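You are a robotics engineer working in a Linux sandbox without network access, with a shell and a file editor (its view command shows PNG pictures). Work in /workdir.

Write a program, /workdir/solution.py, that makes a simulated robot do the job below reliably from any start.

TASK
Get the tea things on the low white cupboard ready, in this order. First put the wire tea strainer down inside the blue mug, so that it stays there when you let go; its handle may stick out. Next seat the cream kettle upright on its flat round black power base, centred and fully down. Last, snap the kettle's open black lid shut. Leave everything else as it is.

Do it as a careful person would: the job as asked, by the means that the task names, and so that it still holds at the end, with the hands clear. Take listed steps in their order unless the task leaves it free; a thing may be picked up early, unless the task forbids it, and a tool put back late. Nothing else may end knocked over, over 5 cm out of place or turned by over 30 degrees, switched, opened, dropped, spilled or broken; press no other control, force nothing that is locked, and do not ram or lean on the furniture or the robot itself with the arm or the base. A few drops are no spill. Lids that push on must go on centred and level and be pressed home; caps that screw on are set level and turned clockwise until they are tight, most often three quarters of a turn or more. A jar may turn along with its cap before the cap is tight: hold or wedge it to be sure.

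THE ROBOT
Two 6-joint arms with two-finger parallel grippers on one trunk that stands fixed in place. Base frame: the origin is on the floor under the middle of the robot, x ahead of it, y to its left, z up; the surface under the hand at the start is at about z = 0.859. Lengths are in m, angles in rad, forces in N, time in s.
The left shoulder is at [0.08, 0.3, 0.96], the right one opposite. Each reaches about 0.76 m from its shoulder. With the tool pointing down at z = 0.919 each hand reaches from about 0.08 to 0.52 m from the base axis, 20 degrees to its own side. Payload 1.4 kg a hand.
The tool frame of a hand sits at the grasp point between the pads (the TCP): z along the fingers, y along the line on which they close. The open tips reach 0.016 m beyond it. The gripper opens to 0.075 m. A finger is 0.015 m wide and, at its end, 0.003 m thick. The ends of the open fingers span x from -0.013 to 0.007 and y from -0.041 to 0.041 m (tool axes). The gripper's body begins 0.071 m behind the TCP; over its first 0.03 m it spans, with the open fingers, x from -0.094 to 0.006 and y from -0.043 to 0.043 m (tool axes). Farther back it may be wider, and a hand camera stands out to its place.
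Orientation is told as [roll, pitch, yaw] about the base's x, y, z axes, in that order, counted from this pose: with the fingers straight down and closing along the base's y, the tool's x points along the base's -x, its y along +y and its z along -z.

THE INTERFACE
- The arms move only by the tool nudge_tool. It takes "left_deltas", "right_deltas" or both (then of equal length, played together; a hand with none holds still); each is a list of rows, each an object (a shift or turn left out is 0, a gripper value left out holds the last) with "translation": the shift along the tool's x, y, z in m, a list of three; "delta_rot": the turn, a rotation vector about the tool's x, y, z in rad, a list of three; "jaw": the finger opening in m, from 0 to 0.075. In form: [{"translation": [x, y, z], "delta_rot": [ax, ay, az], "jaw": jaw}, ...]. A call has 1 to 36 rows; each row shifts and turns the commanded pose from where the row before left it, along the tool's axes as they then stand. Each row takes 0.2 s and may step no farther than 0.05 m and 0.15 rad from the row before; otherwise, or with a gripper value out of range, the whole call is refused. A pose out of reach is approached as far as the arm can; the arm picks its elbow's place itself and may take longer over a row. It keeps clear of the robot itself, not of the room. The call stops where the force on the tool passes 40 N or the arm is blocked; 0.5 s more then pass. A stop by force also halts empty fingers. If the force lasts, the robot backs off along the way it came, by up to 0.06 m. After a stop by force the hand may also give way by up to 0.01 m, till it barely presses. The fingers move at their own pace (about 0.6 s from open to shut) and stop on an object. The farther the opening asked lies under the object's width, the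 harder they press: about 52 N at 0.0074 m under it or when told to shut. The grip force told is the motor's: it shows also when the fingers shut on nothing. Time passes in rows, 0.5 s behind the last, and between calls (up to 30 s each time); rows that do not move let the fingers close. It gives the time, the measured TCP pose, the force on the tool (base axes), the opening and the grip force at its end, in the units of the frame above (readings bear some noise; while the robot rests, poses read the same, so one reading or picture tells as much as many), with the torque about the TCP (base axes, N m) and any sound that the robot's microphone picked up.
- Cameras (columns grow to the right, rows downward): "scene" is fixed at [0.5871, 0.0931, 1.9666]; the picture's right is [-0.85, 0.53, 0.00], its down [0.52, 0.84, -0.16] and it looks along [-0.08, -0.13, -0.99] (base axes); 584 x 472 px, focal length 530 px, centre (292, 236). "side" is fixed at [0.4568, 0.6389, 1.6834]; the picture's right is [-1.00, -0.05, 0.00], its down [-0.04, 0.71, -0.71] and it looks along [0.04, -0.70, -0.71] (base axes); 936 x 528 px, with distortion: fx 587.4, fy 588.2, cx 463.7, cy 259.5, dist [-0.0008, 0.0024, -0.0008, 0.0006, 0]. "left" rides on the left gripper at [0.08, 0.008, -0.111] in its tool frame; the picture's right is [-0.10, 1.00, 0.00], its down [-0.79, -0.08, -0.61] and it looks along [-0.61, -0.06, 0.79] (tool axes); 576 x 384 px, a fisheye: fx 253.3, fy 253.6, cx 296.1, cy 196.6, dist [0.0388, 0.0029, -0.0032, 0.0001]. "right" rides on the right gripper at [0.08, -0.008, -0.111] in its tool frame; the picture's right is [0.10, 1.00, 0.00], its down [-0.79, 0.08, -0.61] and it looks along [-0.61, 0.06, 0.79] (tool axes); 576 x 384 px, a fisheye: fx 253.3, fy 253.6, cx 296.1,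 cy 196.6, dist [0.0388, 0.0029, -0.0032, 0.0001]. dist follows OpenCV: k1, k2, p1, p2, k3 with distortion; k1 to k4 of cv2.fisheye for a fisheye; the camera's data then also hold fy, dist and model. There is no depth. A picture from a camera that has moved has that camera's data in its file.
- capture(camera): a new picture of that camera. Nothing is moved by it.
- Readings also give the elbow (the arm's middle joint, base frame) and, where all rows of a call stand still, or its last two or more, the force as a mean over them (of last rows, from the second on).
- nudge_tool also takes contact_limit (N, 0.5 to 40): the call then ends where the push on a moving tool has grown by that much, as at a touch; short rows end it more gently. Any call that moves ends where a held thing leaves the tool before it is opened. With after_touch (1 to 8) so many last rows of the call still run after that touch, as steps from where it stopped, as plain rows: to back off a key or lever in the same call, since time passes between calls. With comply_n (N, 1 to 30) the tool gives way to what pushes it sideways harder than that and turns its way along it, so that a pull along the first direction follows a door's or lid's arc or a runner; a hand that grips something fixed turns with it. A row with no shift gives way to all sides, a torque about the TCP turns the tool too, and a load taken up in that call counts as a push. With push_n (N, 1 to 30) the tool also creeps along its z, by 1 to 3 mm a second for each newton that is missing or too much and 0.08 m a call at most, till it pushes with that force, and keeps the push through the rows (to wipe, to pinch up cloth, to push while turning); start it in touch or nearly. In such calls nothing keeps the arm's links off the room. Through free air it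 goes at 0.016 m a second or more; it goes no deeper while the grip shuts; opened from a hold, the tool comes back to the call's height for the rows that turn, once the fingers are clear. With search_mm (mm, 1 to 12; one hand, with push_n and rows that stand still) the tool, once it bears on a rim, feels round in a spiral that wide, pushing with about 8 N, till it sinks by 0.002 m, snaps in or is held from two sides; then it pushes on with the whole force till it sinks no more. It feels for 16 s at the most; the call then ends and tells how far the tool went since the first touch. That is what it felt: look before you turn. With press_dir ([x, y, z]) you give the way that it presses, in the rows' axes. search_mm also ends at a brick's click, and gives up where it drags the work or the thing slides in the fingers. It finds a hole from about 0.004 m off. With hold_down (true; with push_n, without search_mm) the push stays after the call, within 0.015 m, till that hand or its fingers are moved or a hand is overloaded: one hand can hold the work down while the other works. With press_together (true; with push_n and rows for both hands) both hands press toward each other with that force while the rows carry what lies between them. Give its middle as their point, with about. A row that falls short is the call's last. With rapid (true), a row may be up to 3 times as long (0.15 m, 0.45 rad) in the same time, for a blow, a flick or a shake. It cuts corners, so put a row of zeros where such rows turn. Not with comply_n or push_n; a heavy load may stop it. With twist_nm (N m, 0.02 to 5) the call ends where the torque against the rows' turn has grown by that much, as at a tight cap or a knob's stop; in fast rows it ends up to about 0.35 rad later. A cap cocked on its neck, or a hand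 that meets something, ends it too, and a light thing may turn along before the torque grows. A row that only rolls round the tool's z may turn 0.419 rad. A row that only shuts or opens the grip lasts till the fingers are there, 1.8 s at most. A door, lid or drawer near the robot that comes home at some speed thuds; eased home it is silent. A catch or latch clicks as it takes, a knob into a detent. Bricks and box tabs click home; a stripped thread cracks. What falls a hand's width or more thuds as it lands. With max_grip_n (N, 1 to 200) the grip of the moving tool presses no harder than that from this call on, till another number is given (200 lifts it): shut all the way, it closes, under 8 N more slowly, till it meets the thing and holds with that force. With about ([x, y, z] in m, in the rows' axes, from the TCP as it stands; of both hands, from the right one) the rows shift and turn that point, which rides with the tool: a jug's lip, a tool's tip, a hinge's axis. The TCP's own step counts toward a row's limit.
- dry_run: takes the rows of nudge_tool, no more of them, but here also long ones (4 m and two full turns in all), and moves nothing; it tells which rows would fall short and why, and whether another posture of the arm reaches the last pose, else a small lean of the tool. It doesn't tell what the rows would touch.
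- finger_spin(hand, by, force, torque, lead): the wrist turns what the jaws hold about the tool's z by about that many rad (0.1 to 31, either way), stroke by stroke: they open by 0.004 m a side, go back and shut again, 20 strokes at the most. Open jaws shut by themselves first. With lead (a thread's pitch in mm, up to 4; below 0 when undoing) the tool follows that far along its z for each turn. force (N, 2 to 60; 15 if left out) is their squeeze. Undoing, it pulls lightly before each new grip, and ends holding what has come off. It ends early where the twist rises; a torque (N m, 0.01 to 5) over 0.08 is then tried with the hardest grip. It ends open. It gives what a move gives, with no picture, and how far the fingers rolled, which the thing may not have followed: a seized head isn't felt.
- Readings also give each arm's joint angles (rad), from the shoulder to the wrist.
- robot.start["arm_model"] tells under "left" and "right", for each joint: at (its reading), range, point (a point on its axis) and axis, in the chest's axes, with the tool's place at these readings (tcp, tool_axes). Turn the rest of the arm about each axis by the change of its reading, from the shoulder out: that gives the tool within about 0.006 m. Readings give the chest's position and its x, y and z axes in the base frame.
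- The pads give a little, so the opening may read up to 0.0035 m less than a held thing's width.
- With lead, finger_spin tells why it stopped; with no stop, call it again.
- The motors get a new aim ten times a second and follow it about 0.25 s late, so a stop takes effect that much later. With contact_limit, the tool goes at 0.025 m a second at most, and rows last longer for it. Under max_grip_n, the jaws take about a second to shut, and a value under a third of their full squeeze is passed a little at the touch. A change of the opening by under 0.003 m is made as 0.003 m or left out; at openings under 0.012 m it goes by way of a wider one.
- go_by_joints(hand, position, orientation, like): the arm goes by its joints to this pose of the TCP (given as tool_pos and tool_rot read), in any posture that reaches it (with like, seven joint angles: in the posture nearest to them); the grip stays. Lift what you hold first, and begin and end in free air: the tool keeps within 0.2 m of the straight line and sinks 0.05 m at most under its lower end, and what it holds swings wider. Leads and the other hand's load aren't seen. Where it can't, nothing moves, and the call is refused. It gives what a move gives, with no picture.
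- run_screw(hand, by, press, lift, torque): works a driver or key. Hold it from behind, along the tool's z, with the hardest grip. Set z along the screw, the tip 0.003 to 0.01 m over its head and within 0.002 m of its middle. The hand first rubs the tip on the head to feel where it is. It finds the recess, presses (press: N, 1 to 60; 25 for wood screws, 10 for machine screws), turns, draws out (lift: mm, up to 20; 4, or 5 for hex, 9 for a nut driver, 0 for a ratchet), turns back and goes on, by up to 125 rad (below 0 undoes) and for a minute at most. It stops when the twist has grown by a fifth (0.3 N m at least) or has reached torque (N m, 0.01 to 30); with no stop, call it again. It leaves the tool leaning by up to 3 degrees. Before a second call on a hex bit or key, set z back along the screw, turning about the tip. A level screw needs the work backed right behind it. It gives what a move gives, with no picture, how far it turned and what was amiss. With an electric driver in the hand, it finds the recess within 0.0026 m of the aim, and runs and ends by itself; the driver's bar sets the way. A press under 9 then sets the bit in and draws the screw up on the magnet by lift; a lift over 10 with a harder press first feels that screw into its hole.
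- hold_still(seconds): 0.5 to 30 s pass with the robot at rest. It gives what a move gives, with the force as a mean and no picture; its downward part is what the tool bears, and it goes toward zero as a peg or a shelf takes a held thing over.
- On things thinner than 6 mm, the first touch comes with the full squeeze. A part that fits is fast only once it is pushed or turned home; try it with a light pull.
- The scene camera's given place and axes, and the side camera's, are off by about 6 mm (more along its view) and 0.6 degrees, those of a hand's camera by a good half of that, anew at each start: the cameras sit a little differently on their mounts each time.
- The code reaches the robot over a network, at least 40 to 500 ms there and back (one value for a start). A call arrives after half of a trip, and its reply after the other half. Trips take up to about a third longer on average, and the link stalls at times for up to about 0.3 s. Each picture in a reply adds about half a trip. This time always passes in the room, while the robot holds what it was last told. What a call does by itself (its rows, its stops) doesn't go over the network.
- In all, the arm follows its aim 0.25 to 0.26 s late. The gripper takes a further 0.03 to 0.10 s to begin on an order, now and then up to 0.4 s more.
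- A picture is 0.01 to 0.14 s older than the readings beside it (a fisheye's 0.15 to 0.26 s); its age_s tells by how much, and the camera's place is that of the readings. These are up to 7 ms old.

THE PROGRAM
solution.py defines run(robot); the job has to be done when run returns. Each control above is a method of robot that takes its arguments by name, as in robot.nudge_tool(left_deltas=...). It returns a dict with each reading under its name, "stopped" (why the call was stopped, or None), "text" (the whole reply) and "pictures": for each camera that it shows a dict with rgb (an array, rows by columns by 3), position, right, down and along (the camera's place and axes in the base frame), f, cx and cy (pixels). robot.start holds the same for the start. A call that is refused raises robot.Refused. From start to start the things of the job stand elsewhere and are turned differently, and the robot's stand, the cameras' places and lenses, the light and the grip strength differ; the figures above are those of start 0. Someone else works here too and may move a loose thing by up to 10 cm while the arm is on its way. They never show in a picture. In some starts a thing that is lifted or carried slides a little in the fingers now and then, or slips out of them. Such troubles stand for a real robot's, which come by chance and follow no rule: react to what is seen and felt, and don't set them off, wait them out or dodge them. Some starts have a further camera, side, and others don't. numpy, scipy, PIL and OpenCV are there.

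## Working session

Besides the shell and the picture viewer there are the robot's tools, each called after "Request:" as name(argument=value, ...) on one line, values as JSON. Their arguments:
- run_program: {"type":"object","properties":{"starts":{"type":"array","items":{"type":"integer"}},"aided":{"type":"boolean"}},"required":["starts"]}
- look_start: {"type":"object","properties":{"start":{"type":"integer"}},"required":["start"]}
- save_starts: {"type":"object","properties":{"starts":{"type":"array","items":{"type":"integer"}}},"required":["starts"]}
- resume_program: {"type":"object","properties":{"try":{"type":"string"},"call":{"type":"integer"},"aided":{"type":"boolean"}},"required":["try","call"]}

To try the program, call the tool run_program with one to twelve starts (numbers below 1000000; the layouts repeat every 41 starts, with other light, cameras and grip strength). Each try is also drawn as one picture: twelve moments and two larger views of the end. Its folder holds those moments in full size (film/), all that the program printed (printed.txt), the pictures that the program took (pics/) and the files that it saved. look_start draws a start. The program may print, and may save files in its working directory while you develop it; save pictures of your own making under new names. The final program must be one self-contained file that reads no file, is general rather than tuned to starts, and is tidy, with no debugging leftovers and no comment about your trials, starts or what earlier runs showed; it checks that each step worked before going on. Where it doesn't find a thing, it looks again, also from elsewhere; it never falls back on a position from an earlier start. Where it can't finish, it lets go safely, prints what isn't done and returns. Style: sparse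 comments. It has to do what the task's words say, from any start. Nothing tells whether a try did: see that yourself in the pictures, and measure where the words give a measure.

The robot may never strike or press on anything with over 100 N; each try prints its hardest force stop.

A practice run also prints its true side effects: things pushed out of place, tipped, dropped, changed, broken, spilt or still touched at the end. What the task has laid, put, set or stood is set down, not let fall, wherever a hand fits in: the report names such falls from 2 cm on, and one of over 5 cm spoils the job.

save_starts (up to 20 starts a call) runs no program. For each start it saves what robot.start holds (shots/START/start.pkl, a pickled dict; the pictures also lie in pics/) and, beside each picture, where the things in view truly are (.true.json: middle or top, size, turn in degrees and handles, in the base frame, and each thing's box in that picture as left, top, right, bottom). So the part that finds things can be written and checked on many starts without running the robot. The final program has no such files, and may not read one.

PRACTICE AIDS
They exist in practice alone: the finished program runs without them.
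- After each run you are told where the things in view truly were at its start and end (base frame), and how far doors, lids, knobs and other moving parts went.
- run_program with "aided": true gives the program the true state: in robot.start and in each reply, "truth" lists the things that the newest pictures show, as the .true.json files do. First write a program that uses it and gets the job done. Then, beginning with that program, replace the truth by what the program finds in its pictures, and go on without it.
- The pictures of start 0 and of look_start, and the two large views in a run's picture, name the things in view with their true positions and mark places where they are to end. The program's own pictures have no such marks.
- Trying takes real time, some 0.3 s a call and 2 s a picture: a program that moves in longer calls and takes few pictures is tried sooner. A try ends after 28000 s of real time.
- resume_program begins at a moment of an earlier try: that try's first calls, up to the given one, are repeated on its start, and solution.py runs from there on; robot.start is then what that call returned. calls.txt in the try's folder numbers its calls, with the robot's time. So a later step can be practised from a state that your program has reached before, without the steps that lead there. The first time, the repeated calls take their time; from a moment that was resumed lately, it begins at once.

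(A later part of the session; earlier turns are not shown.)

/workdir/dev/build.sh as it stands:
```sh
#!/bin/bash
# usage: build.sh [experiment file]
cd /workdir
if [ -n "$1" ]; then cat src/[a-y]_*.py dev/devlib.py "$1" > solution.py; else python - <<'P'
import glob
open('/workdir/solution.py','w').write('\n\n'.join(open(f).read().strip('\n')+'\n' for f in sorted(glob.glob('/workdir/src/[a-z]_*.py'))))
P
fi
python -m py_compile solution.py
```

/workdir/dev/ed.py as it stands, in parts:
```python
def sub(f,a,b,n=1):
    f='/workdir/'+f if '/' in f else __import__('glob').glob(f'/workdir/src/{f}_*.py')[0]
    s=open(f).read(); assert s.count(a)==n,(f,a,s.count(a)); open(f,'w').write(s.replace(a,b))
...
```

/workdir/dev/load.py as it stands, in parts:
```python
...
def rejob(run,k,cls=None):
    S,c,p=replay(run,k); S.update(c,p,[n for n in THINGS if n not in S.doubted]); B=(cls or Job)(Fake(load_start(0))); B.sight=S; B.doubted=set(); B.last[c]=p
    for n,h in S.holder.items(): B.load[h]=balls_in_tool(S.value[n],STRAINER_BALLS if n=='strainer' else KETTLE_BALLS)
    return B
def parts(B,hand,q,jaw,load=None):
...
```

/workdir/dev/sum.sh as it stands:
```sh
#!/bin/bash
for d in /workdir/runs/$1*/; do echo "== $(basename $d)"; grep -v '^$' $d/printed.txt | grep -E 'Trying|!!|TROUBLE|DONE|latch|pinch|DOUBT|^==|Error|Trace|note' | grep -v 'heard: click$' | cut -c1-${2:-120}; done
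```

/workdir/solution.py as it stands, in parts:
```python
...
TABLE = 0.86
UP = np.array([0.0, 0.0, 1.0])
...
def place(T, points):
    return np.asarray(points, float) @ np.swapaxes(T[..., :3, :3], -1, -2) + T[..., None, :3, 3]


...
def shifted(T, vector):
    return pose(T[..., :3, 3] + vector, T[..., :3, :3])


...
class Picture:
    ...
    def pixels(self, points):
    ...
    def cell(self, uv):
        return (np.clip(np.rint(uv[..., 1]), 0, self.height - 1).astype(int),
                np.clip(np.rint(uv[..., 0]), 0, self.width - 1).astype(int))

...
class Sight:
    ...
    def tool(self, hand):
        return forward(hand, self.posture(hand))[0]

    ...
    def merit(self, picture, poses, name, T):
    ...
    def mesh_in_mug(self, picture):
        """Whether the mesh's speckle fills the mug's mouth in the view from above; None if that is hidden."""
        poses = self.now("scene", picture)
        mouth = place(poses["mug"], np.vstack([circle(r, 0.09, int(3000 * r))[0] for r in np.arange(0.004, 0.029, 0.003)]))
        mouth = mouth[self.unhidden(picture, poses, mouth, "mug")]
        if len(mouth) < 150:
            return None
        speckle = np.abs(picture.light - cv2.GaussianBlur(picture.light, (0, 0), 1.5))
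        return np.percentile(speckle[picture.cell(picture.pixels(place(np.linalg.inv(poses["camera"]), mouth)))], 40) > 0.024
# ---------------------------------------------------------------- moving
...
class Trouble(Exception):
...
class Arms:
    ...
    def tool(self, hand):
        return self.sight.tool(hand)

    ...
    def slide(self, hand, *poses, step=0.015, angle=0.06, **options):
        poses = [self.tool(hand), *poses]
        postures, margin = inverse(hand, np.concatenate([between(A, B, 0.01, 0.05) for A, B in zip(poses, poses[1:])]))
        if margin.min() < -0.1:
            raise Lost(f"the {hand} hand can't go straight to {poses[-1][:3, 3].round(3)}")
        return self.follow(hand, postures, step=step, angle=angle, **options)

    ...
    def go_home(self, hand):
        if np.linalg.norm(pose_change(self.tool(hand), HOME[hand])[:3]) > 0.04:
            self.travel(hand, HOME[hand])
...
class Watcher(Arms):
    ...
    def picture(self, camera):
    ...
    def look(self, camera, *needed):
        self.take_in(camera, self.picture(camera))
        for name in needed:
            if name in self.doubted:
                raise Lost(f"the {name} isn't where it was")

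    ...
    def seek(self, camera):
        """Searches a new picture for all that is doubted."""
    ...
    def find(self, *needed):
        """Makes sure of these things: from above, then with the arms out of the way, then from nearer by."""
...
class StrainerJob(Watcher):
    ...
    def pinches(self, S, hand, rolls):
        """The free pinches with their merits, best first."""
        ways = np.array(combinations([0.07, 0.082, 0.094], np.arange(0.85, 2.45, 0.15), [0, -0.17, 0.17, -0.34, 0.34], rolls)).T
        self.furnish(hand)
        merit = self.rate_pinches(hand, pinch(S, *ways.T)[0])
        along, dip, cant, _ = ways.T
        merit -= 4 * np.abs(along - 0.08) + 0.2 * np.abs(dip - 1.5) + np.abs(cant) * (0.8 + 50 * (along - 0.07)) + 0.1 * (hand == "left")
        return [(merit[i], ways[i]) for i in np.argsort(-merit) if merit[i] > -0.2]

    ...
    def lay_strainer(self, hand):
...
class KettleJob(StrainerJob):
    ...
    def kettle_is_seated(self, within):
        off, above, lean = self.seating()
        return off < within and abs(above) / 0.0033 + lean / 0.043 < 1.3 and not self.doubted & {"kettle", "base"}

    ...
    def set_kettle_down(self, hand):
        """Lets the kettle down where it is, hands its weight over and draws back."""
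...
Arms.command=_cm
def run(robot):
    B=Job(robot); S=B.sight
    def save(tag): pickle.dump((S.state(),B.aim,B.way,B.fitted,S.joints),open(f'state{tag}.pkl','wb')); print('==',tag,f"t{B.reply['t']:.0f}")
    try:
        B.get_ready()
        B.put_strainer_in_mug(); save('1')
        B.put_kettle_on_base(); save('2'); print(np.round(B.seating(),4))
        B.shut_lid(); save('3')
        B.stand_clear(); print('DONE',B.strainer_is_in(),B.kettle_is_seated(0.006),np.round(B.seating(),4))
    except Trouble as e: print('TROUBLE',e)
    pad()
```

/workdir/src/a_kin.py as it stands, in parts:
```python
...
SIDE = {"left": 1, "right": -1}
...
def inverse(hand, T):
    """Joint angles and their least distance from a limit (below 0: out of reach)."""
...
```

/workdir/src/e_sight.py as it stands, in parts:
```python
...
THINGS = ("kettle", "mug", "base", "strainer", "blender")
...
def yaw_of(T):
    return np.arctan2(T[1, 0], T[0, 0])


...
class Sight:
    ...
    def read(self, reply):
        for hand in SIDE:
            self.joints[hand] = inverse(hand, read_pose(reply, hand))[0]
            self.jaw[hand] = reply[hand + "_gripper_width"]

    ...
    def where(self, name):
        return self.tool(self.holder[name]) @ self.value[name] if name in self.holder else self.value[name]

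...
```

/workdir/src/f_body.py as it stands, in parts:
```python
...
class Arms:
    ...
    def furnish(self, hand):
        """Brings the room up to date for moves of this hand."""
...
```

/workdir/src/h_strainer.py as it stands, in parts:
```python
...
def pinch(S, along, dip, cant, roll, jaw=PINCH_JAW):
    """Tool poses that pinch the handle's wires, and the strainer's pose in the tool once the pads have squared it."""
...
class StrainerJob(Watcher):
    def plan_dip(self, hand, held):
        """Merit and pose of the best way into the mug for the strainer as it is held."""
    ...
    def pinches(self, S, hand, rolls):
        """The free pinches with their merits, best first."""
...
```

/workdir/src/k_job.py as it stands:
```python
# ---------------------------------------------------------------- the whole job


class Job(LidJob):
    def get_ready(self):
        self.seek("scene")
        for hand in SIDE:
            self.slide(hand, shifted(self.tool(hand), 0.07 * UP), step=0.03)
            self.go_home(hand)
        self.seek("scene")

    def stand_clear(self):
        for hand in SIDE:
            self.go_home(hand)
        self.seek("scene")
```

```bash
cd /workdir && cat src/i_kettle.py src/j_lid.py
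```

```text
# ---------------------------------------------------------------- the kettle

KETTLE_CENTRE = (0.005, 0.0, 0.08)
KETTLE_BALLS = np.array([(0, 0, 0.07, 0.078), (0, 0, 0.15, 0.068), (-0.065, 0, 0.185, 0.014), (0.055, -0.095, 0.024, 0.018)]
                        + [(0.056, y, z, 0.03) for y, z in ((0.035, 0.26), (-0.035, 0.26), (0, 0.295))]
                        + [(x, y, 0.02, 0.03) for x, y, _ in circle(0.05, 0, 10)[0]])
HANDLE_JAW = 0.06
CARRY_HEIGHT = 0.043


def handle_grip(K, dip, height=0.124):
    """The fingers take the handle's upright and their tips prop the kettle's wall."""
    axes = K[..., :3, :3] @ tool_axes(np.pi, dip)
    tips = spot(K, [np.interp(height, [0.08, 0.19], [0.0686, 0.0554]), 0, height])
    return pose(tips - axes @ [-0.008, 0, 0.016], axes)


def upright(K, height):
    return shifted(standing(K[0, 3], K[1, 3], yaw_of(K)), UP * height)


def hops(*poses):
    return np.concatenate([between(A, B, 0.04, 0.15) for A, B in zip(poses, poses[1:])])


class KettleJob(StrainerJob):
    def on_base(self, yaw, height=0.0):
        B = self.sight.where("base")
        return B @ pose(UP * (SEAT + height), turn(np.asarray(yaw - yaw_of(B))[..., None] * UP))

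    def rate_carry(self, hand, held, kettles):
        load = balls_in_tool(held, KETTLE_BALLS)
        return self.ease(hand, kettles @ np.linalg.inv(held), 0.025, load=load, touch=("table", "base"),
                         skip=("kettle", "kettle handle", "kettle lid"))

    def plan_seat(self, hand, held):
        """Merit of the best turn for the kettle on its base, and that turn."""
        away = self.sight.where("base")[:3, 3] - arm_root(hand)
        turns = np.arange(-0.9, 0.91, 0.1)
        yaws = np.arctan2(away[1], away[0]) + np.pi + turns
        merit = np.minimum(*(self.rate_carry(hand, held, self.on_base(yaws, height)) for height in (0.0, 0.02)))
        back = backed(self.on_base(yaws) @ np.linalg.inv(held), 0.075)
        merit = np.minimum(merit, self.ease(hand, back, HANDLE_JAW, skip=("kettle", "kettle handle", "kettle lid")))
        merit -= 0.3 * np.abs(turns)
        return merit.max(), yaws[merit.argmax()]

    def plan_handle(self):
        """Merit, hand and dip of the best hold on the handle."""
        K, best = self.sight.where("kettle"), (-1.0, None, None)
        for hand in SIDE:
            self.furnish(hand)
            for dip in (0.56, 0.48, 0.4):
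                T = handle_grip(K, dip)
                merit = self.ease(hand, np.stack([T, backed(T, 0.075)]), HANDLE_JAW, 0.008, skip=("kettle", "kettle handle")).min()
                merit = min(merit, self.plan_seat(hand, np.linalg.inv(T) @ K)[0]) - 1.5 * (0.56 - dip)
                best = max(best, (merit, hand, dip), key=lambda b: b[0])
        return best

    def plan_carry(self, hand, start, goal):
        self.furnish(hand)
        held, middle, best = self.sight.value["kettle"], shifted(goal, (start - goal)[:3, 3] / 2), (-9.0, None)
        for width in np.linspace(0, 1, 60):
            d = self.rng.normal(size=3) * width
            via = middle @ pose(0.07 * d * [1, 1, 0], turn(UP * (0.3 * d[2] + wrap(yaw_of(start) - yaw_of(goal)) / 2)))
            path = hops(start, via, goal) if width else hops(start, goal)
            merit = self.rate_carry(hand, held, path)
            best = max(best, (0.7 * merit.min() + 0.3 * merit.mean() - 0.02 * len(path), path), key=lambda b: b[0])
        return best[1]

    def take_handle(self, hand, dip):
        sight = self.sight

        def tool_at(distance):
            return backed(handle_grip(sight.where("kettle"), dip), distance)

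        self.go_home(other(hand))
        self.travel(hand, tool_at(0.11), HANDLE_JAW)
        self.look(hand, "kettle")
        self.settle(hand, tool_at(0.075), 0.002)
        self.look(hand, "kettle")
        sight.ground_base()
        self.handled.add("kettle")
        self.slide(hand, tool_at(0.007))
        self.settle(hand, tool_at(0.0), tries=2)
        self.grip(hand, 0.0)
        sight.loosen("kettle", [0.002, 0.002, 0.001, 0.01, 0.01, 0.03])
        self.look(hand)
        sight.hand_over("kettle", hand, [0.001] * 3 + [0.01] * 3)
        self.load[hand] = balls_in_tool(sight.value["kettle"], KETTLE_BALLS)
        self.weight, self.bias, self.hold = 0.0, np.zeros(6), sight.jaw[hand]
        if "kettle" in self.doubted or not 0.014 < sight.jaw[hand] < 0.027:
            raise Lost("the kettle's handle isn't in the fingers")

    def aim_past(self, hand, K):
        """Aims the joints past the kettle's pose K by as much as they give under its weight and their friction."""
        sight = self.sight
        held, slack = sight.value["kettle"], SLACK + self.weight * SLACK_PER_NEWTON
        q = inverse(hand, K @ np.linalg.inv(held))[0] - sight.value[hand + " joints"]
        way = np.clip((q - sight.joints[hand]) / 0.003, -1, 1)
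        return self.command(hand, q + self.weight * sag(hand, q, spot(held, KETTLE_CENTRE)) + self.bias + 0.85 * slack * way)

    def bear(self, hand, K, hanging=True):
        """Takes the kettle toward K; while it hangs free, the joints' lag tells its weight."""
        sight = self.sight
        before = sight.joints[hand]
        stopped = self.aim_past(hand, K)
        if stopped or abs(sight.jaw[hand] - self.hold) > 0.002:
            self.doubted.add("kettle")
            raise Lost(f"the kettle can't be carried on: {stopped or 'it has slipped in the fingers'}")
        if hanging:
            give = sag(hand, sight.joints[hand], spot(sight.value["kettle"], KETTLE_CENTRE))
            moved, slack = sight.joints[hand] - before, SLACK + self.weight * SLACK_PER_NEWTON
            rest = self.lag(hand) - self.weight * give - self.bias
            rest -= np.where(np.abs(moved) > 0.002, slack * np.sign(moved), np.clip(rest, -slack, slack))
            more = (rest * give / slack**2).sum() / (give**2 / slack**2).sum()
            more = np.clip(more, -0.5, 0.5)
            self.weight += more
            self.bias = np.clip(self.bias + 0.7 * (rest - more * give), -0.025, 0.025)

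    def check_kettle(self, hand, *needed):
        sight = self.sight
        sight.loosen("kettle", [0.001, 0.001, 0.002, 0.02, 0.04, 0.02], (0.11, 0, 0.16))
        sight.loosen(hand + " joints", [0.003, 0.006, 0.006, 0.006, 0.005, 0.005])
        self.look(hand, "kettle", *needed)

    def lift_kettle(self, hand):
        sight = self.sight
        K = sight.where("kettle")
        goal = upright(K, K[2, 3] - TABLE + 0.022)
        for self.weight in (3.5, 7.0):
            self.bear(hand, shifted(K, 0.001 * self.weight * UP), hanging=False)
        for self.weight in np.arange(9.0, 16.0, 1.0):
            self.bear(hand, goal, hanging=False)
            self.check_kettle(hand)
            K = sight.where("kettle")
            if K[2, 3] - 0.078 * np.sin(tilt_of(K)) > goal[2, 3] - 0.014:
                return
        raise Lost("the kettle doesn't come up")

    def seating(self):
        """How far the kettle is off the middle of its base, how far above its seat, and how much it leans."""
        K = np.linalg.inv(self.sight.where("base")) @ self.sight.where("kettle")
        return np.linalg.norm(K[:2, 3]), K[2, 3] - SEAT, tilt_of(K)

    def kettle_is_seated(self, within):
        off, above, lean = self.seating()
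        return off < within and abs(above) / 0.0033 + lean / 0.043 < 1.3 and not self.doubted & {"kettle", "base"}

    def carry(self, hand, goal, *needed):
        sight = self.sight
        height = CARRY_HEIGHT + min(sight.where("base")[2, 3] - TABLE, 0.004)
        self.bear(hand, upright(sight.where("kettle"), height))
        self.check_kettle(hand)
        path = self.plan_carry(hand, upright(sight.where("kettle"), height), upright(goal, height))
        # A short first step turns the joints' friction round while the kettle is still in the clear.
        for K in [between(upright(sight.where("kettle"), height), path[0], 0.015)[0], *path]:
            self.bear(hand, K)
            self.check_kettle(hand, *needed)
            self.look("scene", *needed)
            if needed and np.linalg.norm((sight.where("kettle") - K)[:2, 3]) > 0.018:
                raise Lost("something is in the kettle's way")

    def seat_error(self):
        return (self.sight.where("kettle") - self.on_base(0.0))[:3, 3] * [1, 1, 0]

    def lower_on_base(self, hand):
        """Centres the kettle just over its seat and lets it down; a miss is allowed for the next time."""
        yaw, allowance = yaw_of(self.sight.where("kettle")), np.zeros(3)
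        for attempt in range(4):
            for _ in range(4):
                self.bear(hand, shifted(self.on_base(yaw, 0.01), allowance))
                self.check_kettle(hand, "base")
                self.look("scene")
                miss = np.linalg.norm(self.seat_error() - allowance)
                if miss < 0.0025:
                    break
            if miss > 0.008:
                raise Lost("the kettle can't be centred over the base")
            weight = self.weight
            for self.weight, height in ((weight, 0.002), (0.65 * weight, 0.0)):
                self.bear(hand, shifted(self.on_base(yaw, height), allowance), hanging=False)
            self.check_kettle(hand, "base")
            self.look("scene")
            if attempt == 3 or self.kettle_is_seated(0.003):
                return
            allowance -= 0.5 * np.clip(self.seat_error(), -0.005, 0.005)
            self.weight = weight
            self.bear(hand, self.on_base(yaw, 0.018), hanging=False)

    def bring_to_base(self, hand):
        sight = self.sight
        origin = sight.where("kettle")
        self.lift_kettle(hand)
        try:
            if self.seating()[0] > 0.015:
                self.furnish(hand)
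                self.carry(hand, self.on_base(self.plan_seat(hand, sight.value["kettle"])[1]), "base")
            self.lower_on_base(hand)
        except Lost:
            if "kettle" not in self.doubted:
                self.carry(hand, origin)
            raise

    def set_kettle_down(self, hand):
        """Lets the kettle down where it is, hands its weight over and draws back."""
        sight = self.sight
        K = sight.where("kettle")
        if not self.kettle_is_seated(0.006):
            K = kettle_at_rest(upright(K, 0.0), sight.where("base"))
        for share in (0.85, 0.55, 0.0):
            self.weight, self.bias = share * self.weight, share * self.bias
            if sight.jaw[hand] > 0.012:
                self.aim_past(hand, K)
        self.command(hand, sight.joints[hand])
        self.let_go(hand, "kettle", HANDLE_JAW)
        sight.loosen("kettle", [0.002, 0.002, 0.005, 0.02, 0.02, 0.02])
        self.slide(hand, backed(self.tool(hand), 0.08))
        self.look(hand)
        self.look("scene")

    def put_kettle_on_base(self):
        for attempt in range(7):
            try:
                self.find("kettle", "base", "mug", "blender")
                if self.kettle_is_seated(0.0032 + 0.0004 * attempt):
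                    return
                merit, hand, dip = self.plan_handle()
                if merit < 0.1:
                    raise Trouble("the kettle's handle is out of reach")
                try:
                    self.take_handle(hand, dip)
                    self.bring_to_base(hand)
                finally:
                    if "kettle" in self.sight.holder:
                        self.set_kettle_down(hand)
            except Lost as reason:
                print(f"Trying again: {reason}.")
        raise Trouble("the kettle isn't seated on its base")
# ---------------------------------------------------------------- the lid

LID_JAW = 0.045
TIPS = np.array([0.003, 0.0, 0.015])
LID_FALLS = 1.0


def lid_touch(K, angle, reach, axes, gap=0.0):
    """Tool poses with a fingertip on either side of the knob, reach from the hinge and gap over the lid."""
    L = K @ lid_pose(angle)
    return pose(spot(L, [0.06, 0, 0.007 + gap]) - np.asarray(reach)[..., None] * L[:3, 0] - axes @ TIPS, axes)


class LidJob(KettleJob):
    def plan_touch(self, *angles):
        """The best hand, reach and tool axes for touching the lid at these angles."""
        K, best = self.sight.where("kettle"), (-9.0, None)
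        turns, dips, reach = combinations(np.arange(-0.9, 0.91, 0.1), np.arange(0.0, 0.9, 0.07), [0.052, 0.062, 0.072, 0.083])
        axes = tool_axes(yaw_of(K) + np.pi + turns, dips)
        tools = np.stack([lid_touch(K, angle, reach, axes, gap) for angle in angles for gap in (0.0, 0.03)])
        for hand in SIDE:
            self.furnish(hand)
            ease = self.ease(hand, tools, LID_JAW, 0.015, touch=("kettle",), skip=("kettle lid",)).min(0)
            merit = ease * (1 + np.minimum(dips, 0.3) + 0.2 * dips + 20 * (reach - 0.075) - 0.2 * np.abs(turns))
            merit = np.where(ease > 0.1, merit - 0.3 * np.abs(inverse(hand, tools[0])[0][:, 4:]).sum(1), -9)
            i = merit.argmax()
            best = max(best, (merit[i], (hand, reach[i], axes[i])), key=lambda b: b[0])
        if best[1] is None:
            raise Trouble("the kettle's lid is out of reach")
        return best[1]

    def tip_lid(self):
        """Pushes the lid over until it drops onto its catch."""
        hand, reach, axes = self.plan_touch(LID_OPEN, LID_FALLS)

        def tool_at(angle, gap=0.0):
            return lid_touch(self.sight.where("kettle"), angle, reach, axes, gap)

        self.go_home(other(hand))
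        self.travel(hand, tool_at(LID_OPEN, 0.03), LID_JAW)
        for end in (LID_FALLS, 0.75, 0.5, None):
            self.look(hand)
            if not self.sight.lid_is_up(hand, self.last[hand]):
                self.room.lid_open, self.sight.lid = False, LID_AJAR
                return
            if end:
                self.slide(hand, *map(tool_at, np.linspace(LID_OPEN, end, 4)), step=0.008)
                self.slide(hand, tool_at(LID_OPEN, 0.03))
        raise Trouble("the kettle's lid doesn't come down")

    def press_lid(self):
        """Bears down on the lid, harder step by step, until its catch clicks."""
        sight = self.sight
        hand, reach, axes = self.plan_touch(LID_AJAR)

        def tool_at(gap):
            return lid_touch(sight.where("kettle"), LID_AJAR, reach, axes, gap)

        self.go_home(other(hand))
        self.travel(hand, tool_at(0.03), LID_JAW)
        self.look(hand)
        self.settle(hand, tool_at(0.008), 0.002, TIPS)
        self.slide(hand, tool_at(0.0))
        q = inverse(hand, tool_at(-0.005))[0] - sight.value[hand + " joints"]
        for force in (2, 5, 8, 11, 14, 17, 19, 21, 23):
            if self.clicks:
                break
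            stopped = self.command(hand, q - force * sag(hand, q, TIPS))
            if stopped or np.linalg.norm((spot(self.tool(hand), TIPS) - spot(tool_at(0.0), TIPS))[:2]) > 0.012:
                break
        for force in np.linspace(0, force, 1 + force // 7, endpoint=False)[::-1]:
            self.command(hand, q - force * sag(hand, q, TIPS))
        self.slide(hand, tool_at(0.035))
        self.look(hand)

    def shut_lid(self):
        self.clicks = 0
        for _ in range(4):
            try:
                self.find("kettle")
                if self.room.lid_open:
                    self.tip_lid()
                self.press_lid()
                if self.clicks:
                    return
            except Lost as reason:
                print(f"Trying again: {reason}.")
        raise Trouble("the lid's catch hasn't clicked")
```

```bash
cd /workdir && cat dev/load.py dev/vs.py dev/ed.py dev/common.py dev/t_plan.py; ls runs | tail -8; ls shots | head -50; dev/sum.sh 029 | cut -c1-140 | head -80
```

```text
import sys,time; sys.path[:0]=['/workdir/dev']
from common import *
for _f in sorted(glob.glob('/workdir/src/[a-y]_*.py')): exec(compile(open(_f).read(),_f,'exec'))
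def draw(sight,camera,pic,k=1.5,names=None):
    im=cv2.resize((255*(pic.data['rgb']/255.)**0.7).astype('u1'),None,fx=k,fy=k,interpolation=cv2.INTER_CUBIC); poses=sight.now(camera,pic)
    for n in names or THINGS:
        if n not in poses: continue
        t=sight.in_view(pic,poses,n)[0]
        if len(t)<2: continue
        uv,nn=pic.project(np.linalg.inv(poses['camera'])@poses[n],t); d,q=pic.nearest_edges(uv,nn,t[:,9],2)
        for u,dd,qq in zip(uv,d,q): cv2.circle(im,tuple(np.round((u+0.5)*k-0.5).astype(int)),1,(0,255,0) if qq>0.3 and abs(dd)<1.3 else (255,0,0),-1)
    return im[::-1,::-1].copy() if pic.fisheye else im
def sheet(ims,nc,out='/tmp/m1.png'):
    H=max(i.shape[0] for i in ims);W=max(i.shape[1] for i in ims); M=np.zeros((-(-len(ims)//nc)*H,nc*W,3),'u1')
    for k,i in enumerate(ims): M[k//nc*H:k//nc*H+i.shape[0],k%nc*W:k%nc*W+i.shape[1]]=i
    cv2.imwrite(out,M[...,::-1])
def true_pose(tr,n):
    T=standing(*tr[n]); return T@pose([0.045,0,0],np.eye(3))@LYING if n=='strainer' else T
def replay(run,k):
    camera,data,pre=pickle.load(open(sorted(glob.glob(f'/workdir/runs/{run}*'),key=len)[0]+f'/p{k:02d}.pkl','rb'))
    S=Sight(); S.restore(pre[0]); S.holder,S.joints,S.jaw,S.lid=pre[1:5]; p=Picture(data); S.prepare(camera,p); S.doubted=pre[5]
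    return S,camera,p
def rectify(S,camera,p,T,xs,ys,px=0.00025):
    X,Y=np.meshgrid(np.arange(*xs,px),np.arange(*ys,px)); P=np.stack([X,Y,0*X],-1).reshape(-1,3)
    uv=p.pixels(place(np.linalg.inv(S.now(camera,p)['camera'])@T,P)).reshape(X.shape+(2,)).astype('f4')
    return cv2.remap((255*(p.data['rgb']/255.)**0.7).astype('u1'),uv,None,cv2.INTER_CUBIC)
class Fake:
    def __init__(s,st): s.start=st
def rejob(run,k,cls=None):
    S,c,p=replay(run,k); S.update(c,p,[n for n in THINGS if n not in S.doubted]); B=(cls or Job)(Fake(load_start(0))); B.sight=S; B.doubted=set(); B.last[c]=p
    for n,h in S.holder.items(): B.load[h]=balls_in_tool(S.value[n],STRAINER_BALLS if n=='strainer' else KETTLE_BALLS)
    return B
def parts(B,hand,q,jaw,load=None):
    c,r=robot_balls(hand,q,jaw,load); allp=("kettle","kettle handle","kettle lid","mug","base","strainer","blender"); o={}
    g=B.room.distance(c,allp+('table',))-r; o['room']=(round(g.min(),3),int(g.argmin())); o['table']=round((c[:,2]-r-TABLE).min(),3)
    for n in allp:
        T=B.room.things.get(n.split()[0])
        if T is not None:
            g=from_part(n,(c-T[:3,3])@T[:3,:3])-r
            if g.min()<0.03: o[n]=(round(g.min(),3),int(g.argmin()))
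    return {k:(tuple(map(float,v)) if type(v)==tuple else float(v)) for k,v in o.items()}
import sys,glob,cv2,numpy as np
d=sorted(glob.glob('/workdir/runs/'+sys.argv[1]+'*'),key=len)[0]; fs=sorted(glob.glob(d+'/v*.jpg'),key=lambda f:int(f.split('/v')[-1][:-4]))
if len(sys.argv)>2: fs=[f'{d}/v{int(k):02d}.jpg' for k in sys.argv[2:]]
ims=[cv2.imread(f) for f in fs]; ims=[cv2.resize(i,(int(i.shape[1]*384/i.shape[0]),384),interpolation=cv2.INTER_AREA) if i.shape[0]!=384 else i for i in ims]
nc=3 if len(ims)>4 else 2; H=384;W=max(i.shape[1] for i in ims); M=np.zeros((-(-len(ims)//nc)*H,nc*W,3),'u1')
for k,i in enumerate(ims): M[k//nc*H:k//nc*H+i.shape[0],k%nc*W:k%nc*W+i.shape[1]]=i
cv2.imwrite('/tmp/m1.png',M)
def sub(f,a,b,n=1):
    f='/workdir/'+f if '/' in f else __import__('glob').glob(f'/workdir/src/{f}_*.py')[0]
    s=open(f).read(); assert s.count(a)==n,(f,a,s.count(a)); open(f,'w').write(s.replace(a,b))
def swap(f,start,end,new):
    f='/workdir/'+f if '/' in f else __import__('glob').glob(f'/workdir/src/{f}_*.py')[0]
    s=open(f).read(); i=s.index(start); j=s.index(end,i+1) if end else len(s); open(f,'w').write(s[:i]+new+s[j:])
import json,glob,pickle,os
import numpy as np
np.set_printoptions(precision=4,suppress=True,linewidth=200)
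def load_start(s): return pickle.load(open(f'/workdir/shots/{s}/start.pkl','rb'))
def things_to_truth(things):
    T={}
    for t in things: T.setdefault(t['name']+('_top' if 'top' in t else ''),t)
    o={}
    d=lambda a: np.array([np.cos(a),np.sin(a)])
    if 'kettle' in T:
        y=np.radians(T['kettle']['yaw']); c=np.array(T['kettle']['centre'][:2]); o['kettle']=np.r_[c-0.0315*d(y),y]
    if 'mug' in T:
        y=np.radians(T['mug']['yaw']); o['mug']=np.r_[np.array(T['mug']['centre'][:2])-0.0185*d(y),y]
    if 'mug_top' in T: o['mug']=np.r_[T['mug_top']['top'][:2],np.radians(T['mug_top']['yaw'])]
    if 'kettle base' in T: o['base']=np.r_[T['kettle base']['centre'][:2],np.radians(T['kettle base']['yaw'])]
    if 'tea strainer' in T:
        y=np.radians(T['tea strainer']['yaw']); o['strainer']=np.r_[np.array(T['tea strainer']['centre'][:2]),y]
    if 'blender' in T: o['blender']=np.r_[T['blender']['centre'][:2],0]
    return o,T
def truth(s):
    th=[]
    for f in sorted(glob.glob(f'/workdir/shots/{s}/pics/*.true.json')): th+=json.load(open(f))['things']
    return things_to_truth(th)[0]
exec(open('/workdir/dev/load.py').read())
from multiprocessing import Pool
class Fake:
    def __init__(s,st): s.start=st
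def job(s,cls):
    B=cls(Fake(load_start(s))); tr=truth(s)
    for n in tr: B.sight.put(n,true_pose(tr,n))
    for h in SIDE: B.sight.joints[h]=inverse(h,HOME[h])[0]
    B.doubted=set(); return B
def one(s):
    B=job(s,StrainerJob); S=B.sight.where('strainer'); t=time.time(); m,h,w=B.plan_pick(S); o=f'{s:2d} yaw{np.degrees(yaw_of(S)):4.0f} m{m:.2f}'
    if h: o+=f' {h[0]} {w[:3].round(2)}'
    if m<0.35:
        m,h,w=max([(m,h,w) for h in SIDE for m,w in B.pinches(S,h,[0,np.pi])[:1]],key=lambda o:o[0]); T,held=pinch(S,*w); B.sight.joints[h]=inverse(h,T)[0]; m2,T2=B.plan_lay(h,held)
        o+=f' TURN {m:.2f} {h[0]} {w.round(2)} {m2:.2f} {(T2@held)[:2,3].round(2)} {yaw_of(T2@held):.1f}'
    return o+f' {time.time()-t:.0f}s'
if __name__=='__main__':
    R=Pool(2).map(one,list(map(int,sys.argv[1:])) or range(40),1)
    for a,b in zip(R[::2],R[1::2]): print(a.ljust(50),b)
028_start0
028_start10
028_start4
028_start9
029_start23
029_start32
029_start38
029_start5
0
1
10
11
12
13
14
15
16
17
18
19
2
20
21
22
23
24
25
26
27
28
29
3
30
31
32
33
34
35
36
37
38
39
4
5
6
7
8
9
== 029_start23
   pinch right [0.08 1.75 0.   3.14]
5 t26 r pick_strainer ba100/2 DOUBT strainer
Trying again: the strainer isn't where it was.
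6 t26 s find  DOUBT strainer
   pinch right [0.08 1.45 0.   3.14]
== 1 t93
TROUBLE the kettle isn't seated on its base
== 029_start32
   pinch right [0.08 1.6  0.   3.14]
5 t24 r pick_strainer  DOUBT strainer
Trying again: the strainer isn't where it was.
6 t24 s find  DOUBT strainer
7 t24 s find  DOUBT strainer
8 t34 s find  DOUBT strainer
   pinch right [ 0.07  1.45 -0.34  3.14]
  !! heard: thud | stopped in row 9 (right hand): the held thing left the tool; the commanded pose is now the measu
Trying again: the right hand was stopped: stopped in row 9 (right hand): the held thing left the tool; the commanded pos
13 t70 s strainer_is_in  DOUBT strainer
14 t70 s find  DOUBT strainer
   pinch right [ 0.07  1.6  -0.17  3.14]
Trying again: the strainer isn't in the fingers.
18 t105 s strainer_is_in  DOUBT strainer
19 t105 s find  DOUBT strainer
   pinch right [ 0.07  1.6  -0.17  3.14]
Trying again: the strainer isn't in the fingers.
23 t144 s strainer_is_in  DOUBT strainer
24 t144 s find  DOUBT strainer
   pinch right [ 0.07  1.6  -0.17  3.14]
Trying again: the strainer isn't in the fingers.
28 t184 s strainer_is_in  DOUBT strainer
29 t184 s find  DOUBT strainer
   pinch right [ 0.07  1.6  -0.17  3.14]
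Trying again: the strainer isn't in the fingers.
33 t221 s strainer_is_in  DOUBT strainer
34 t221 s find  DOUBT strainer
   pinch right [ 0.07  1.6  -0.17  3.14]
Trying again: the strainer isn't in the fingers.
TROUBLE the strainer isn't in the mug
== 029_start38
   pinch right [0.07 1.45 0.34 3.14]
5 t22 r pick_strainer  DOUBT strainer
Trying again: the strainer isn't where it was.
6 t22 s find  DOUBT strainer
   pinch right [0.07 1.6  0.   3.14]
== 1 t69
Trying again: something is in the kettle's way.
Trying again: something is in the kettle's way.
  !! stopped (left hand): the force on the tool passed its limit at 40 N (the readings are from after the stop); th
Trying again: something is in the kettle's way.
Trying again: something is in the kettle's way.
Trying again: something is in the kettle's way.
Trying again: something is in the kettle's way.
Trying again: something is in the kettle's way.
TROUBLE the kettle isn't seated on its base
== 029_start5
   pinch right [0.08 1.45 0.   0.  ]
8 t50 s strainer_is_in  DOUBT strainer
9 t50 s find  DOUBT strainer
   pinch right [0.08 1.45 0.   3.14]
== 1 t118
  !! stopped (left hand): the held thing left the tool; the commanded pose is now the measured one
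133 t482 l set_kettle_dow  DOUBT kettle
134 t482 s set_kettle_dow  DOUBT kettle
Trying again: the kettle can't be carried on: it has slipped in the fingers.
135 t482 s find  DOUBT kettle
TROUBLE the kettle isn't seated on its base
```

```bash
cd /workdir && ls runs/029_start32 | head -80 | tr '\n' ' '; echo; grep -v '^$' runs/029_start32/printed.txt | head -40 | cut -c1-200; python dev/vs.py 029_start32 5 8 9 10 11 12 14 16 17
```

```text
calls.txt film film.png p01.pkl p02.pkl p03.pkl p04.pkl p05.pkl p06.pkl p07.pkl p08.pkl p09.pkl p10.pkl p11.pkl p12.pkl p13.pkl p14.pkl p15.pkl p16.pkl p17.pkl p18.pkl p19.pkl p20.pkl p21.pkl p22.pkl p23.pkl p24.pkl p25.pkl p26.pkl p27.pkl p28.pkl p29.pkl p30.pkl p31.pkl p32.pkl p33.pkl p34.pkl p35.pkl p36.pkl p37.pkl pics printed.txt solution.py v01.jpg v02.jpg v03.jpg v04.jpg v05.jpg v06.jpg v07.jpg v08.jpg v09.jpg v10.jpg v11.jpg v12.jpg v13.jpg v14.jpg v15.jpg v16.jpg v17.jpg v18.jpg v19.jpg v20.jpg v21.jpg v22.jpg v23.jpg v24.jpg v25.jpg v26.jpg v27.jpg v28.jpg v29.jpg v30.jpg v31.jpg v32.jpg v33.jpg v34.jpg v35.jpg v36.jpg v37.jpg 
   pinch right [0.08 1.6  0.   3.14]
5 t24 r pick_strainer  DOUBT strainer
Trying again: the strainer isn't where it was.
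6 t24 s find  DOUBT strainer
7 t24 s find  DOUBT strainer
8 t34 s find  DOUBT strainer
9 t34 s find 
   pinch right [ 0.07  1.45 -0.34  3.14]
10 t42 r pick_strainer 
11 t47 r pick_strainer 
12 t57 r pick_strainer st94/6 j16.6 in[69  0  1]
  !! heard: thud | stopped in row 9 (right hand): the held thing left the tool; the commanded pose is now the measu
Trying again: the right hand was stopped: stopped in row 9 (right hand): the held thing left the tool; the commanded pose is now the measured one.
13 t70 s strainer_is_in  DOUBT strainer
14 t70 s find  DOUBT strainer
15 t70 s find 
   pinch right [ 0.07  1.6  -0.17  3.14]
16 t82 r pick_strainer 
17 t88 r pick_strainer 
Trying again: the strainer isn't in the fingers.
18 t105 s strainer_is_in  DOUBT strainer
19 t105 s find  DOUBT strainer
20 t105 s find 
   pinch right [ 0.07  1.6  -0.17  3.14]
21 t119 r pick_strainer 
22 t126 r pick_strainer 
Trying again: the strainer isn't in the fingers.
23 t144 s strainer_is_in  DOUBT strainer
24 t144 s find  DOUBT strainer
25 t144 s find 
   pinch right [ 0.07  1.6  -0.17  3.14]
26 t160 r pick_strainer 
27 t165 r pick_strainer 
Trying again: the strainer isn't in the fingers.
28 t184 s strainer_is_in  DOUBT strainer
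29 t184 s find  DOUBT strainer
30 t184 s find 
   pinch right [ 0.07  1.6  -0.17  3.14]
31 t198 r pick_strainer 
32 t202 r pick_strainer 
```

View /tmp/m1.png

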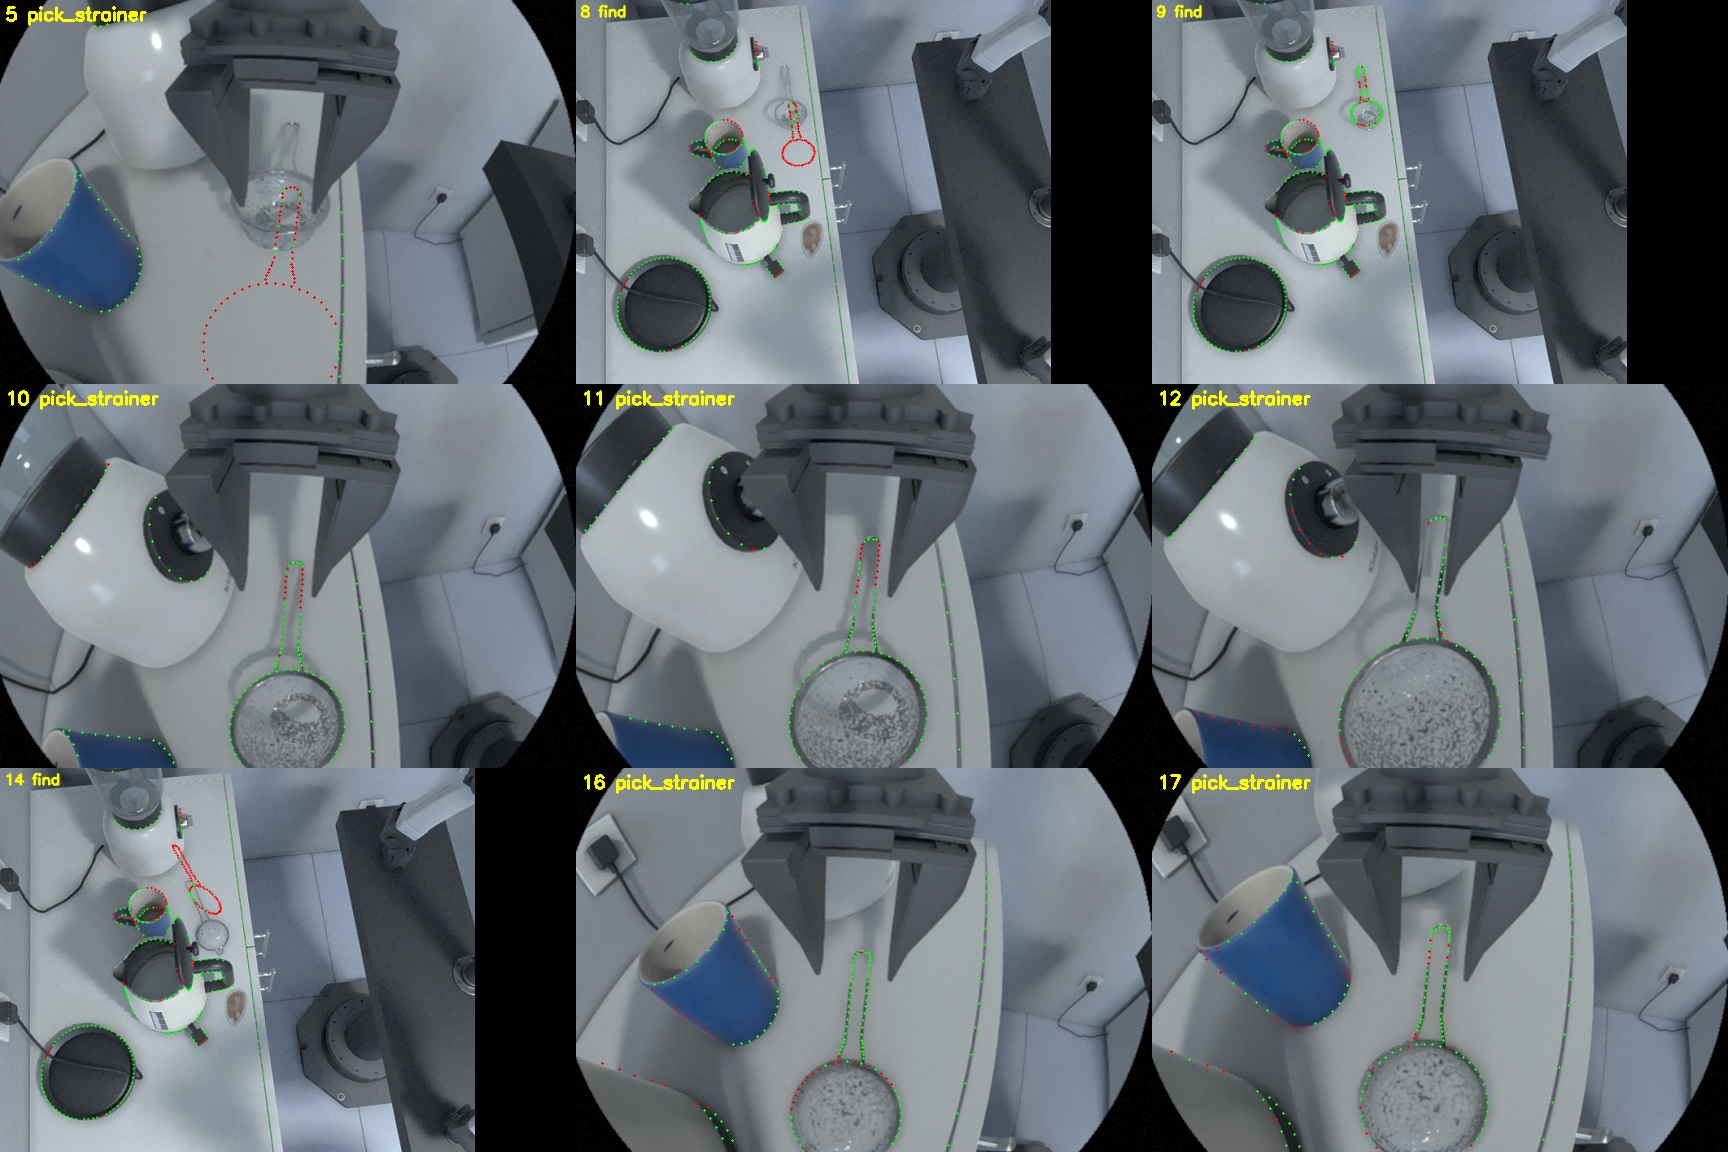

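```bash
cd /workdir && export OMP_NUM_THREADS=1 && cat > /tmp/t.py <<'E'
exec(open('/workdir/dev/load.py').read())
B=rejob('029_start32',15); S=B.sight.where('strainer'); print(S)
for n in THINGS: print(n,B.sight.where(n)[:3,3],yaw_of(B.sight.where(n)))
for h in SIDE:
  for roll in (np.pi,0):
    P=B.pinches(S,h,[roll]); print(h,roll,[(round(m,2),w[:3].round(2).tolist()) for m,w in P[:4]]); print('   cant0',[(round(m,2),w[:3].round(2).tolist(),round(B.plan_dip(h,pinch(S,*w)[1])[0],2)) for m,w in P if w[2]==0][:4])
T=pinch(S,0.07,1.6,0,np.pi)[0]; B.furnish('right'); q,m=inverse('right',T); print(q,m,parts(B,'right',q,0.04))
E
python /tmp/t.py; grep -n "stopped\|thud" runs/029_start32/calls.txt | head -5; sed -n 20,40p runs/029_start32/calls.txt | cut -c1-200
```

```text
[[-0.2871  0.9579  0.      0.5012]
 [ 0.9577  0.287   0.0208 -0.1543]
 [ 0.0199  0.006  -0.9998  0.8625]
 [ 0.      0.      0.      1.    ]]
kettle [ 0.6049 -0.0321  0.8603] -3.1398306013126858
mug [ 0.6235 -0.1996  0.8604] 0.03696201834567669
base [0.7741 0.1041 0.8571] 0.0010074276987536213
strainer [ 0.5012 -0.1543  0.8625] 1.8620636974843925
blender [ 0.6256 -0.392   0.8595] 0.001045933118883292
left 3.141592653589793 []
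   cant0 []
left 0 []
   cant0 []
right 3.141592653589793 [(np.float64(0.8), [0.07, 1.6, -0.17]), (np.float64(0.77), [0.07, 1.75, -0.17]), (np.float64(0.74), [0.07, 1.9, -0.17]), (np.float64(0.71), [0.07, 2.05, -0.17])]
   cant0 [(np.float64(0.45), [0.09, 2.05, 0.0], np.float64(1.08)), (np.float64(0.42), [0.08, 2.05, 0.0], np.float64(0.88)), (np.float64(0.41), [0.09, 2.2, 0.0], np.float64(0.39)), (np.float64(0.41), [0.08, 1.9, 0.0], np.float64(1.08))]
right 0 [(np.float64(0.8), [0.07, 1.6, -0.17]), (np.float64(0.73), [0.08, 1.6, -0.17]), (np.float64(0.68), [0.07, 1.45, -0.34]), (np.float64(0.67), [0.07, 1.6, -0.34])]
   cant0 [(np.float64(0.54), [0.09, 1.75, 0.0], np.float64(-0.19)), (np.float64(0.47), [0.08, 1.75, 0.0], np.float64(-0.46)), (np.float64(0.4), [0.07, 1.6, 0.0], np.float64(-0.34)), (np.float64(0.11), [0.08, 1.6, 0.0], np.float64(-0.17))]
[ 0.0877  0.8709  0.997   1.2678 -0.0286  1.3672] 0.2671957574383115 {'room': (0.105, 0.0), 'table': -0.002, 'mug': (0.017, 33.0), 'strainer': (0.009, 28.0), 'blender': (0.015, 18.0)}
20 50.5 s nudge_tool
21 51.5 s nudge_tool
22 52.6 s nudge_tool
23 53.9 s nudge_tool
24 55.7 s nudge_tool
25 57.1 s hold_still
26 57.6 s capture
27 62.4 s nudge_tool
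28 63.5 s go_by_joints
29 64.9 s nudge_tool
30 66.4 s nudge_tool
31 70.0 s nudge_tool
32 70.4 s capture
33 71.6 s capture
34 81.0 s nudge_tool
35 82.3 s hold_still
36 82.7 s capture
37 85.1 s nudge_tool
38 86.2 s nudge_tool
39 87.5 s hold_still
40 87.9 s capture
```

```bash
cd /workdir && export OMP_NUM_THREADS=1 && cat > /tmp/e.py <<'E'
import sys; sys.path.insert(0,'/workdir/dev')
from ed import *
sub('h','''        return [(merit[i], ways[i])''','''        # The higher fingertip has to get under the wires' top.
        merit[S[2, 3] - along * S[2, 0] - TABLE < 0.025 * np.abs(cant) - 0.003] = -1
        return [(merit[i], ways[i])''')
sub('h','''[0, -0.17, 0.17, -0.34, 0.34], rolls)).T''','''[0, -0.17, 0.17, -0.34, 0.34], rolls)).T''')
sub('h','0.025 * np.abs(cant) - 0.003] = -1','np.where(cant, 0.003 + 0.02 * np.abs(cant), -1)] = -1')
open('/workdir/src/k_job.py','w').write('''# ---------------------------------------------------------------- the whole job


class Job(LidJob):
    def get_ready(self):
        self.seek("scene")
        for hand in SIDE:
            self.slide(hand, shifted(self.tool(hand), 0.07 * UP), step=0.03)
            self.go_home(hand)
        self.seek("scene")

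    def stand_clear(self):
        """Sets down whatever is still held and takes the hands away."""
        for hand in SIDE:
            for clear_up in (self.empty_hand, self.go_home):
                try:
                    clear_up(hand)
                except (Trouble, self.robot.Refused) as reason:
                    print(f"While clearing the {hand} hand: {reason}.")

    def empty_hand(self, hand):
        if self.sight.holder.get("kettle") == hand:
            self.set_kettle_down(hand)
        if self.sight.holder.get("strainer") == hand:
            self.lay_strainer(hand)

    def check_result(self):
        self.stand_clear()
        self.look("scene")
        self.find("kettle", "base", "mug")
        if self.sight.mesh_in_mug(self.last["scene"]) is False:
            raise Trouble("the strainer doesn't show in the mug any more")
        if not self.kettle_is_seated(0.007):
            raise Trouble("the kettle doesn't look seated any more")
''')
open('/workdir/src/z_run.py','w').write('''def run(robot):
    job = Job(robot)
    steps = [("looking round", job.get_ready), ("strainer in the mug", job.put_strainer_in_mug),
             ("kettle on its base", job.put_kettle_on_base), ("lid shut", job.shut_lid), ("last check", job.check_result)]
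    try:
        while steps:
            steps[0][1]()
            print(f"Done: {steps.pop(0)[0]}.")
    except (Trouble, robot.Refused) as reason:
        job.stand_clear()
        print(f"Stopped: {reason}. Not done: {', '.join(name for name, _ in steps)}.")
''')
sub('e','return np.percentile(speckle[picture.cell(picture.pixels(place(np.linalg.inv(poses["camera"]), mouth)))], 40) > 0.024',
 'cells = picture.cell(picture.pixels(place(np.linalg.inv(poses["camera"]), mouth)))\n        return bool(np.percentile(speckle[cells], 40) > 0.024)')
E
python /tmp/e.py && dev/build.sh && wc solution.py && python /tmp/t.py | tail -5 | cut -c1-250
```

```text
 1810 10145 87008 solution.py
right 3.141592653589793 [(np.float64(0.45), [0.09, 2.05, 0.0]), (np.float64(0.42), [0.08, 2.05, 0.0]), (np.float64(0.41), [0.09, 2.2, 0.0]), (np.float64(0.41), [0.08, 1.9, 0.0])]
   cant0 [(np.float64(0.45), [0.09, 2.05, 0.0], np.float64(1.08)), (np.float64(0.42), [0.08, 2.05, 0.0], np.float64(0.88)), (np.float64(0.41), [0.09, 2.2, 0.0], np.float64(0.39)), (np.float64(0.41), [0.08, 1.9, 0.0], np.float64(1.08))]
right 0 [(np.float64(0.54), [0.09, 1.75, 0.0]), (np.float64(0.47), [0.08, 1.75, 0.0]), (np.float64(0.4), [0.07, 1.6, 0.0]), (np.float64(0.11), [0.08, 1.6, 0.0])]
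   cant0 [(np.float64(0.54), [0.09, 1.75, 0.0], np.float64(-0.19)), (np.float64(0.47), [0.08, 1.75, 0.0], np.float64(-0.46)), (np.float64(0.4), [0.07, 1.6, 0.0], np.float64(-0.34)), (np.float64(0.11), [0.08, 1.6, 0.0], np.float64(-0.17))]
[ 0.0877  0.8709  0.997   1.2678 -0.0286  1.3672] 0.2671957574383115 {'room': (0.105, 0.0), 'table': -0.002, 'mug': (0.017, 33.0), 'strainer': (0.009, 28.0), 'blender': (0.015, 18.0)}
```

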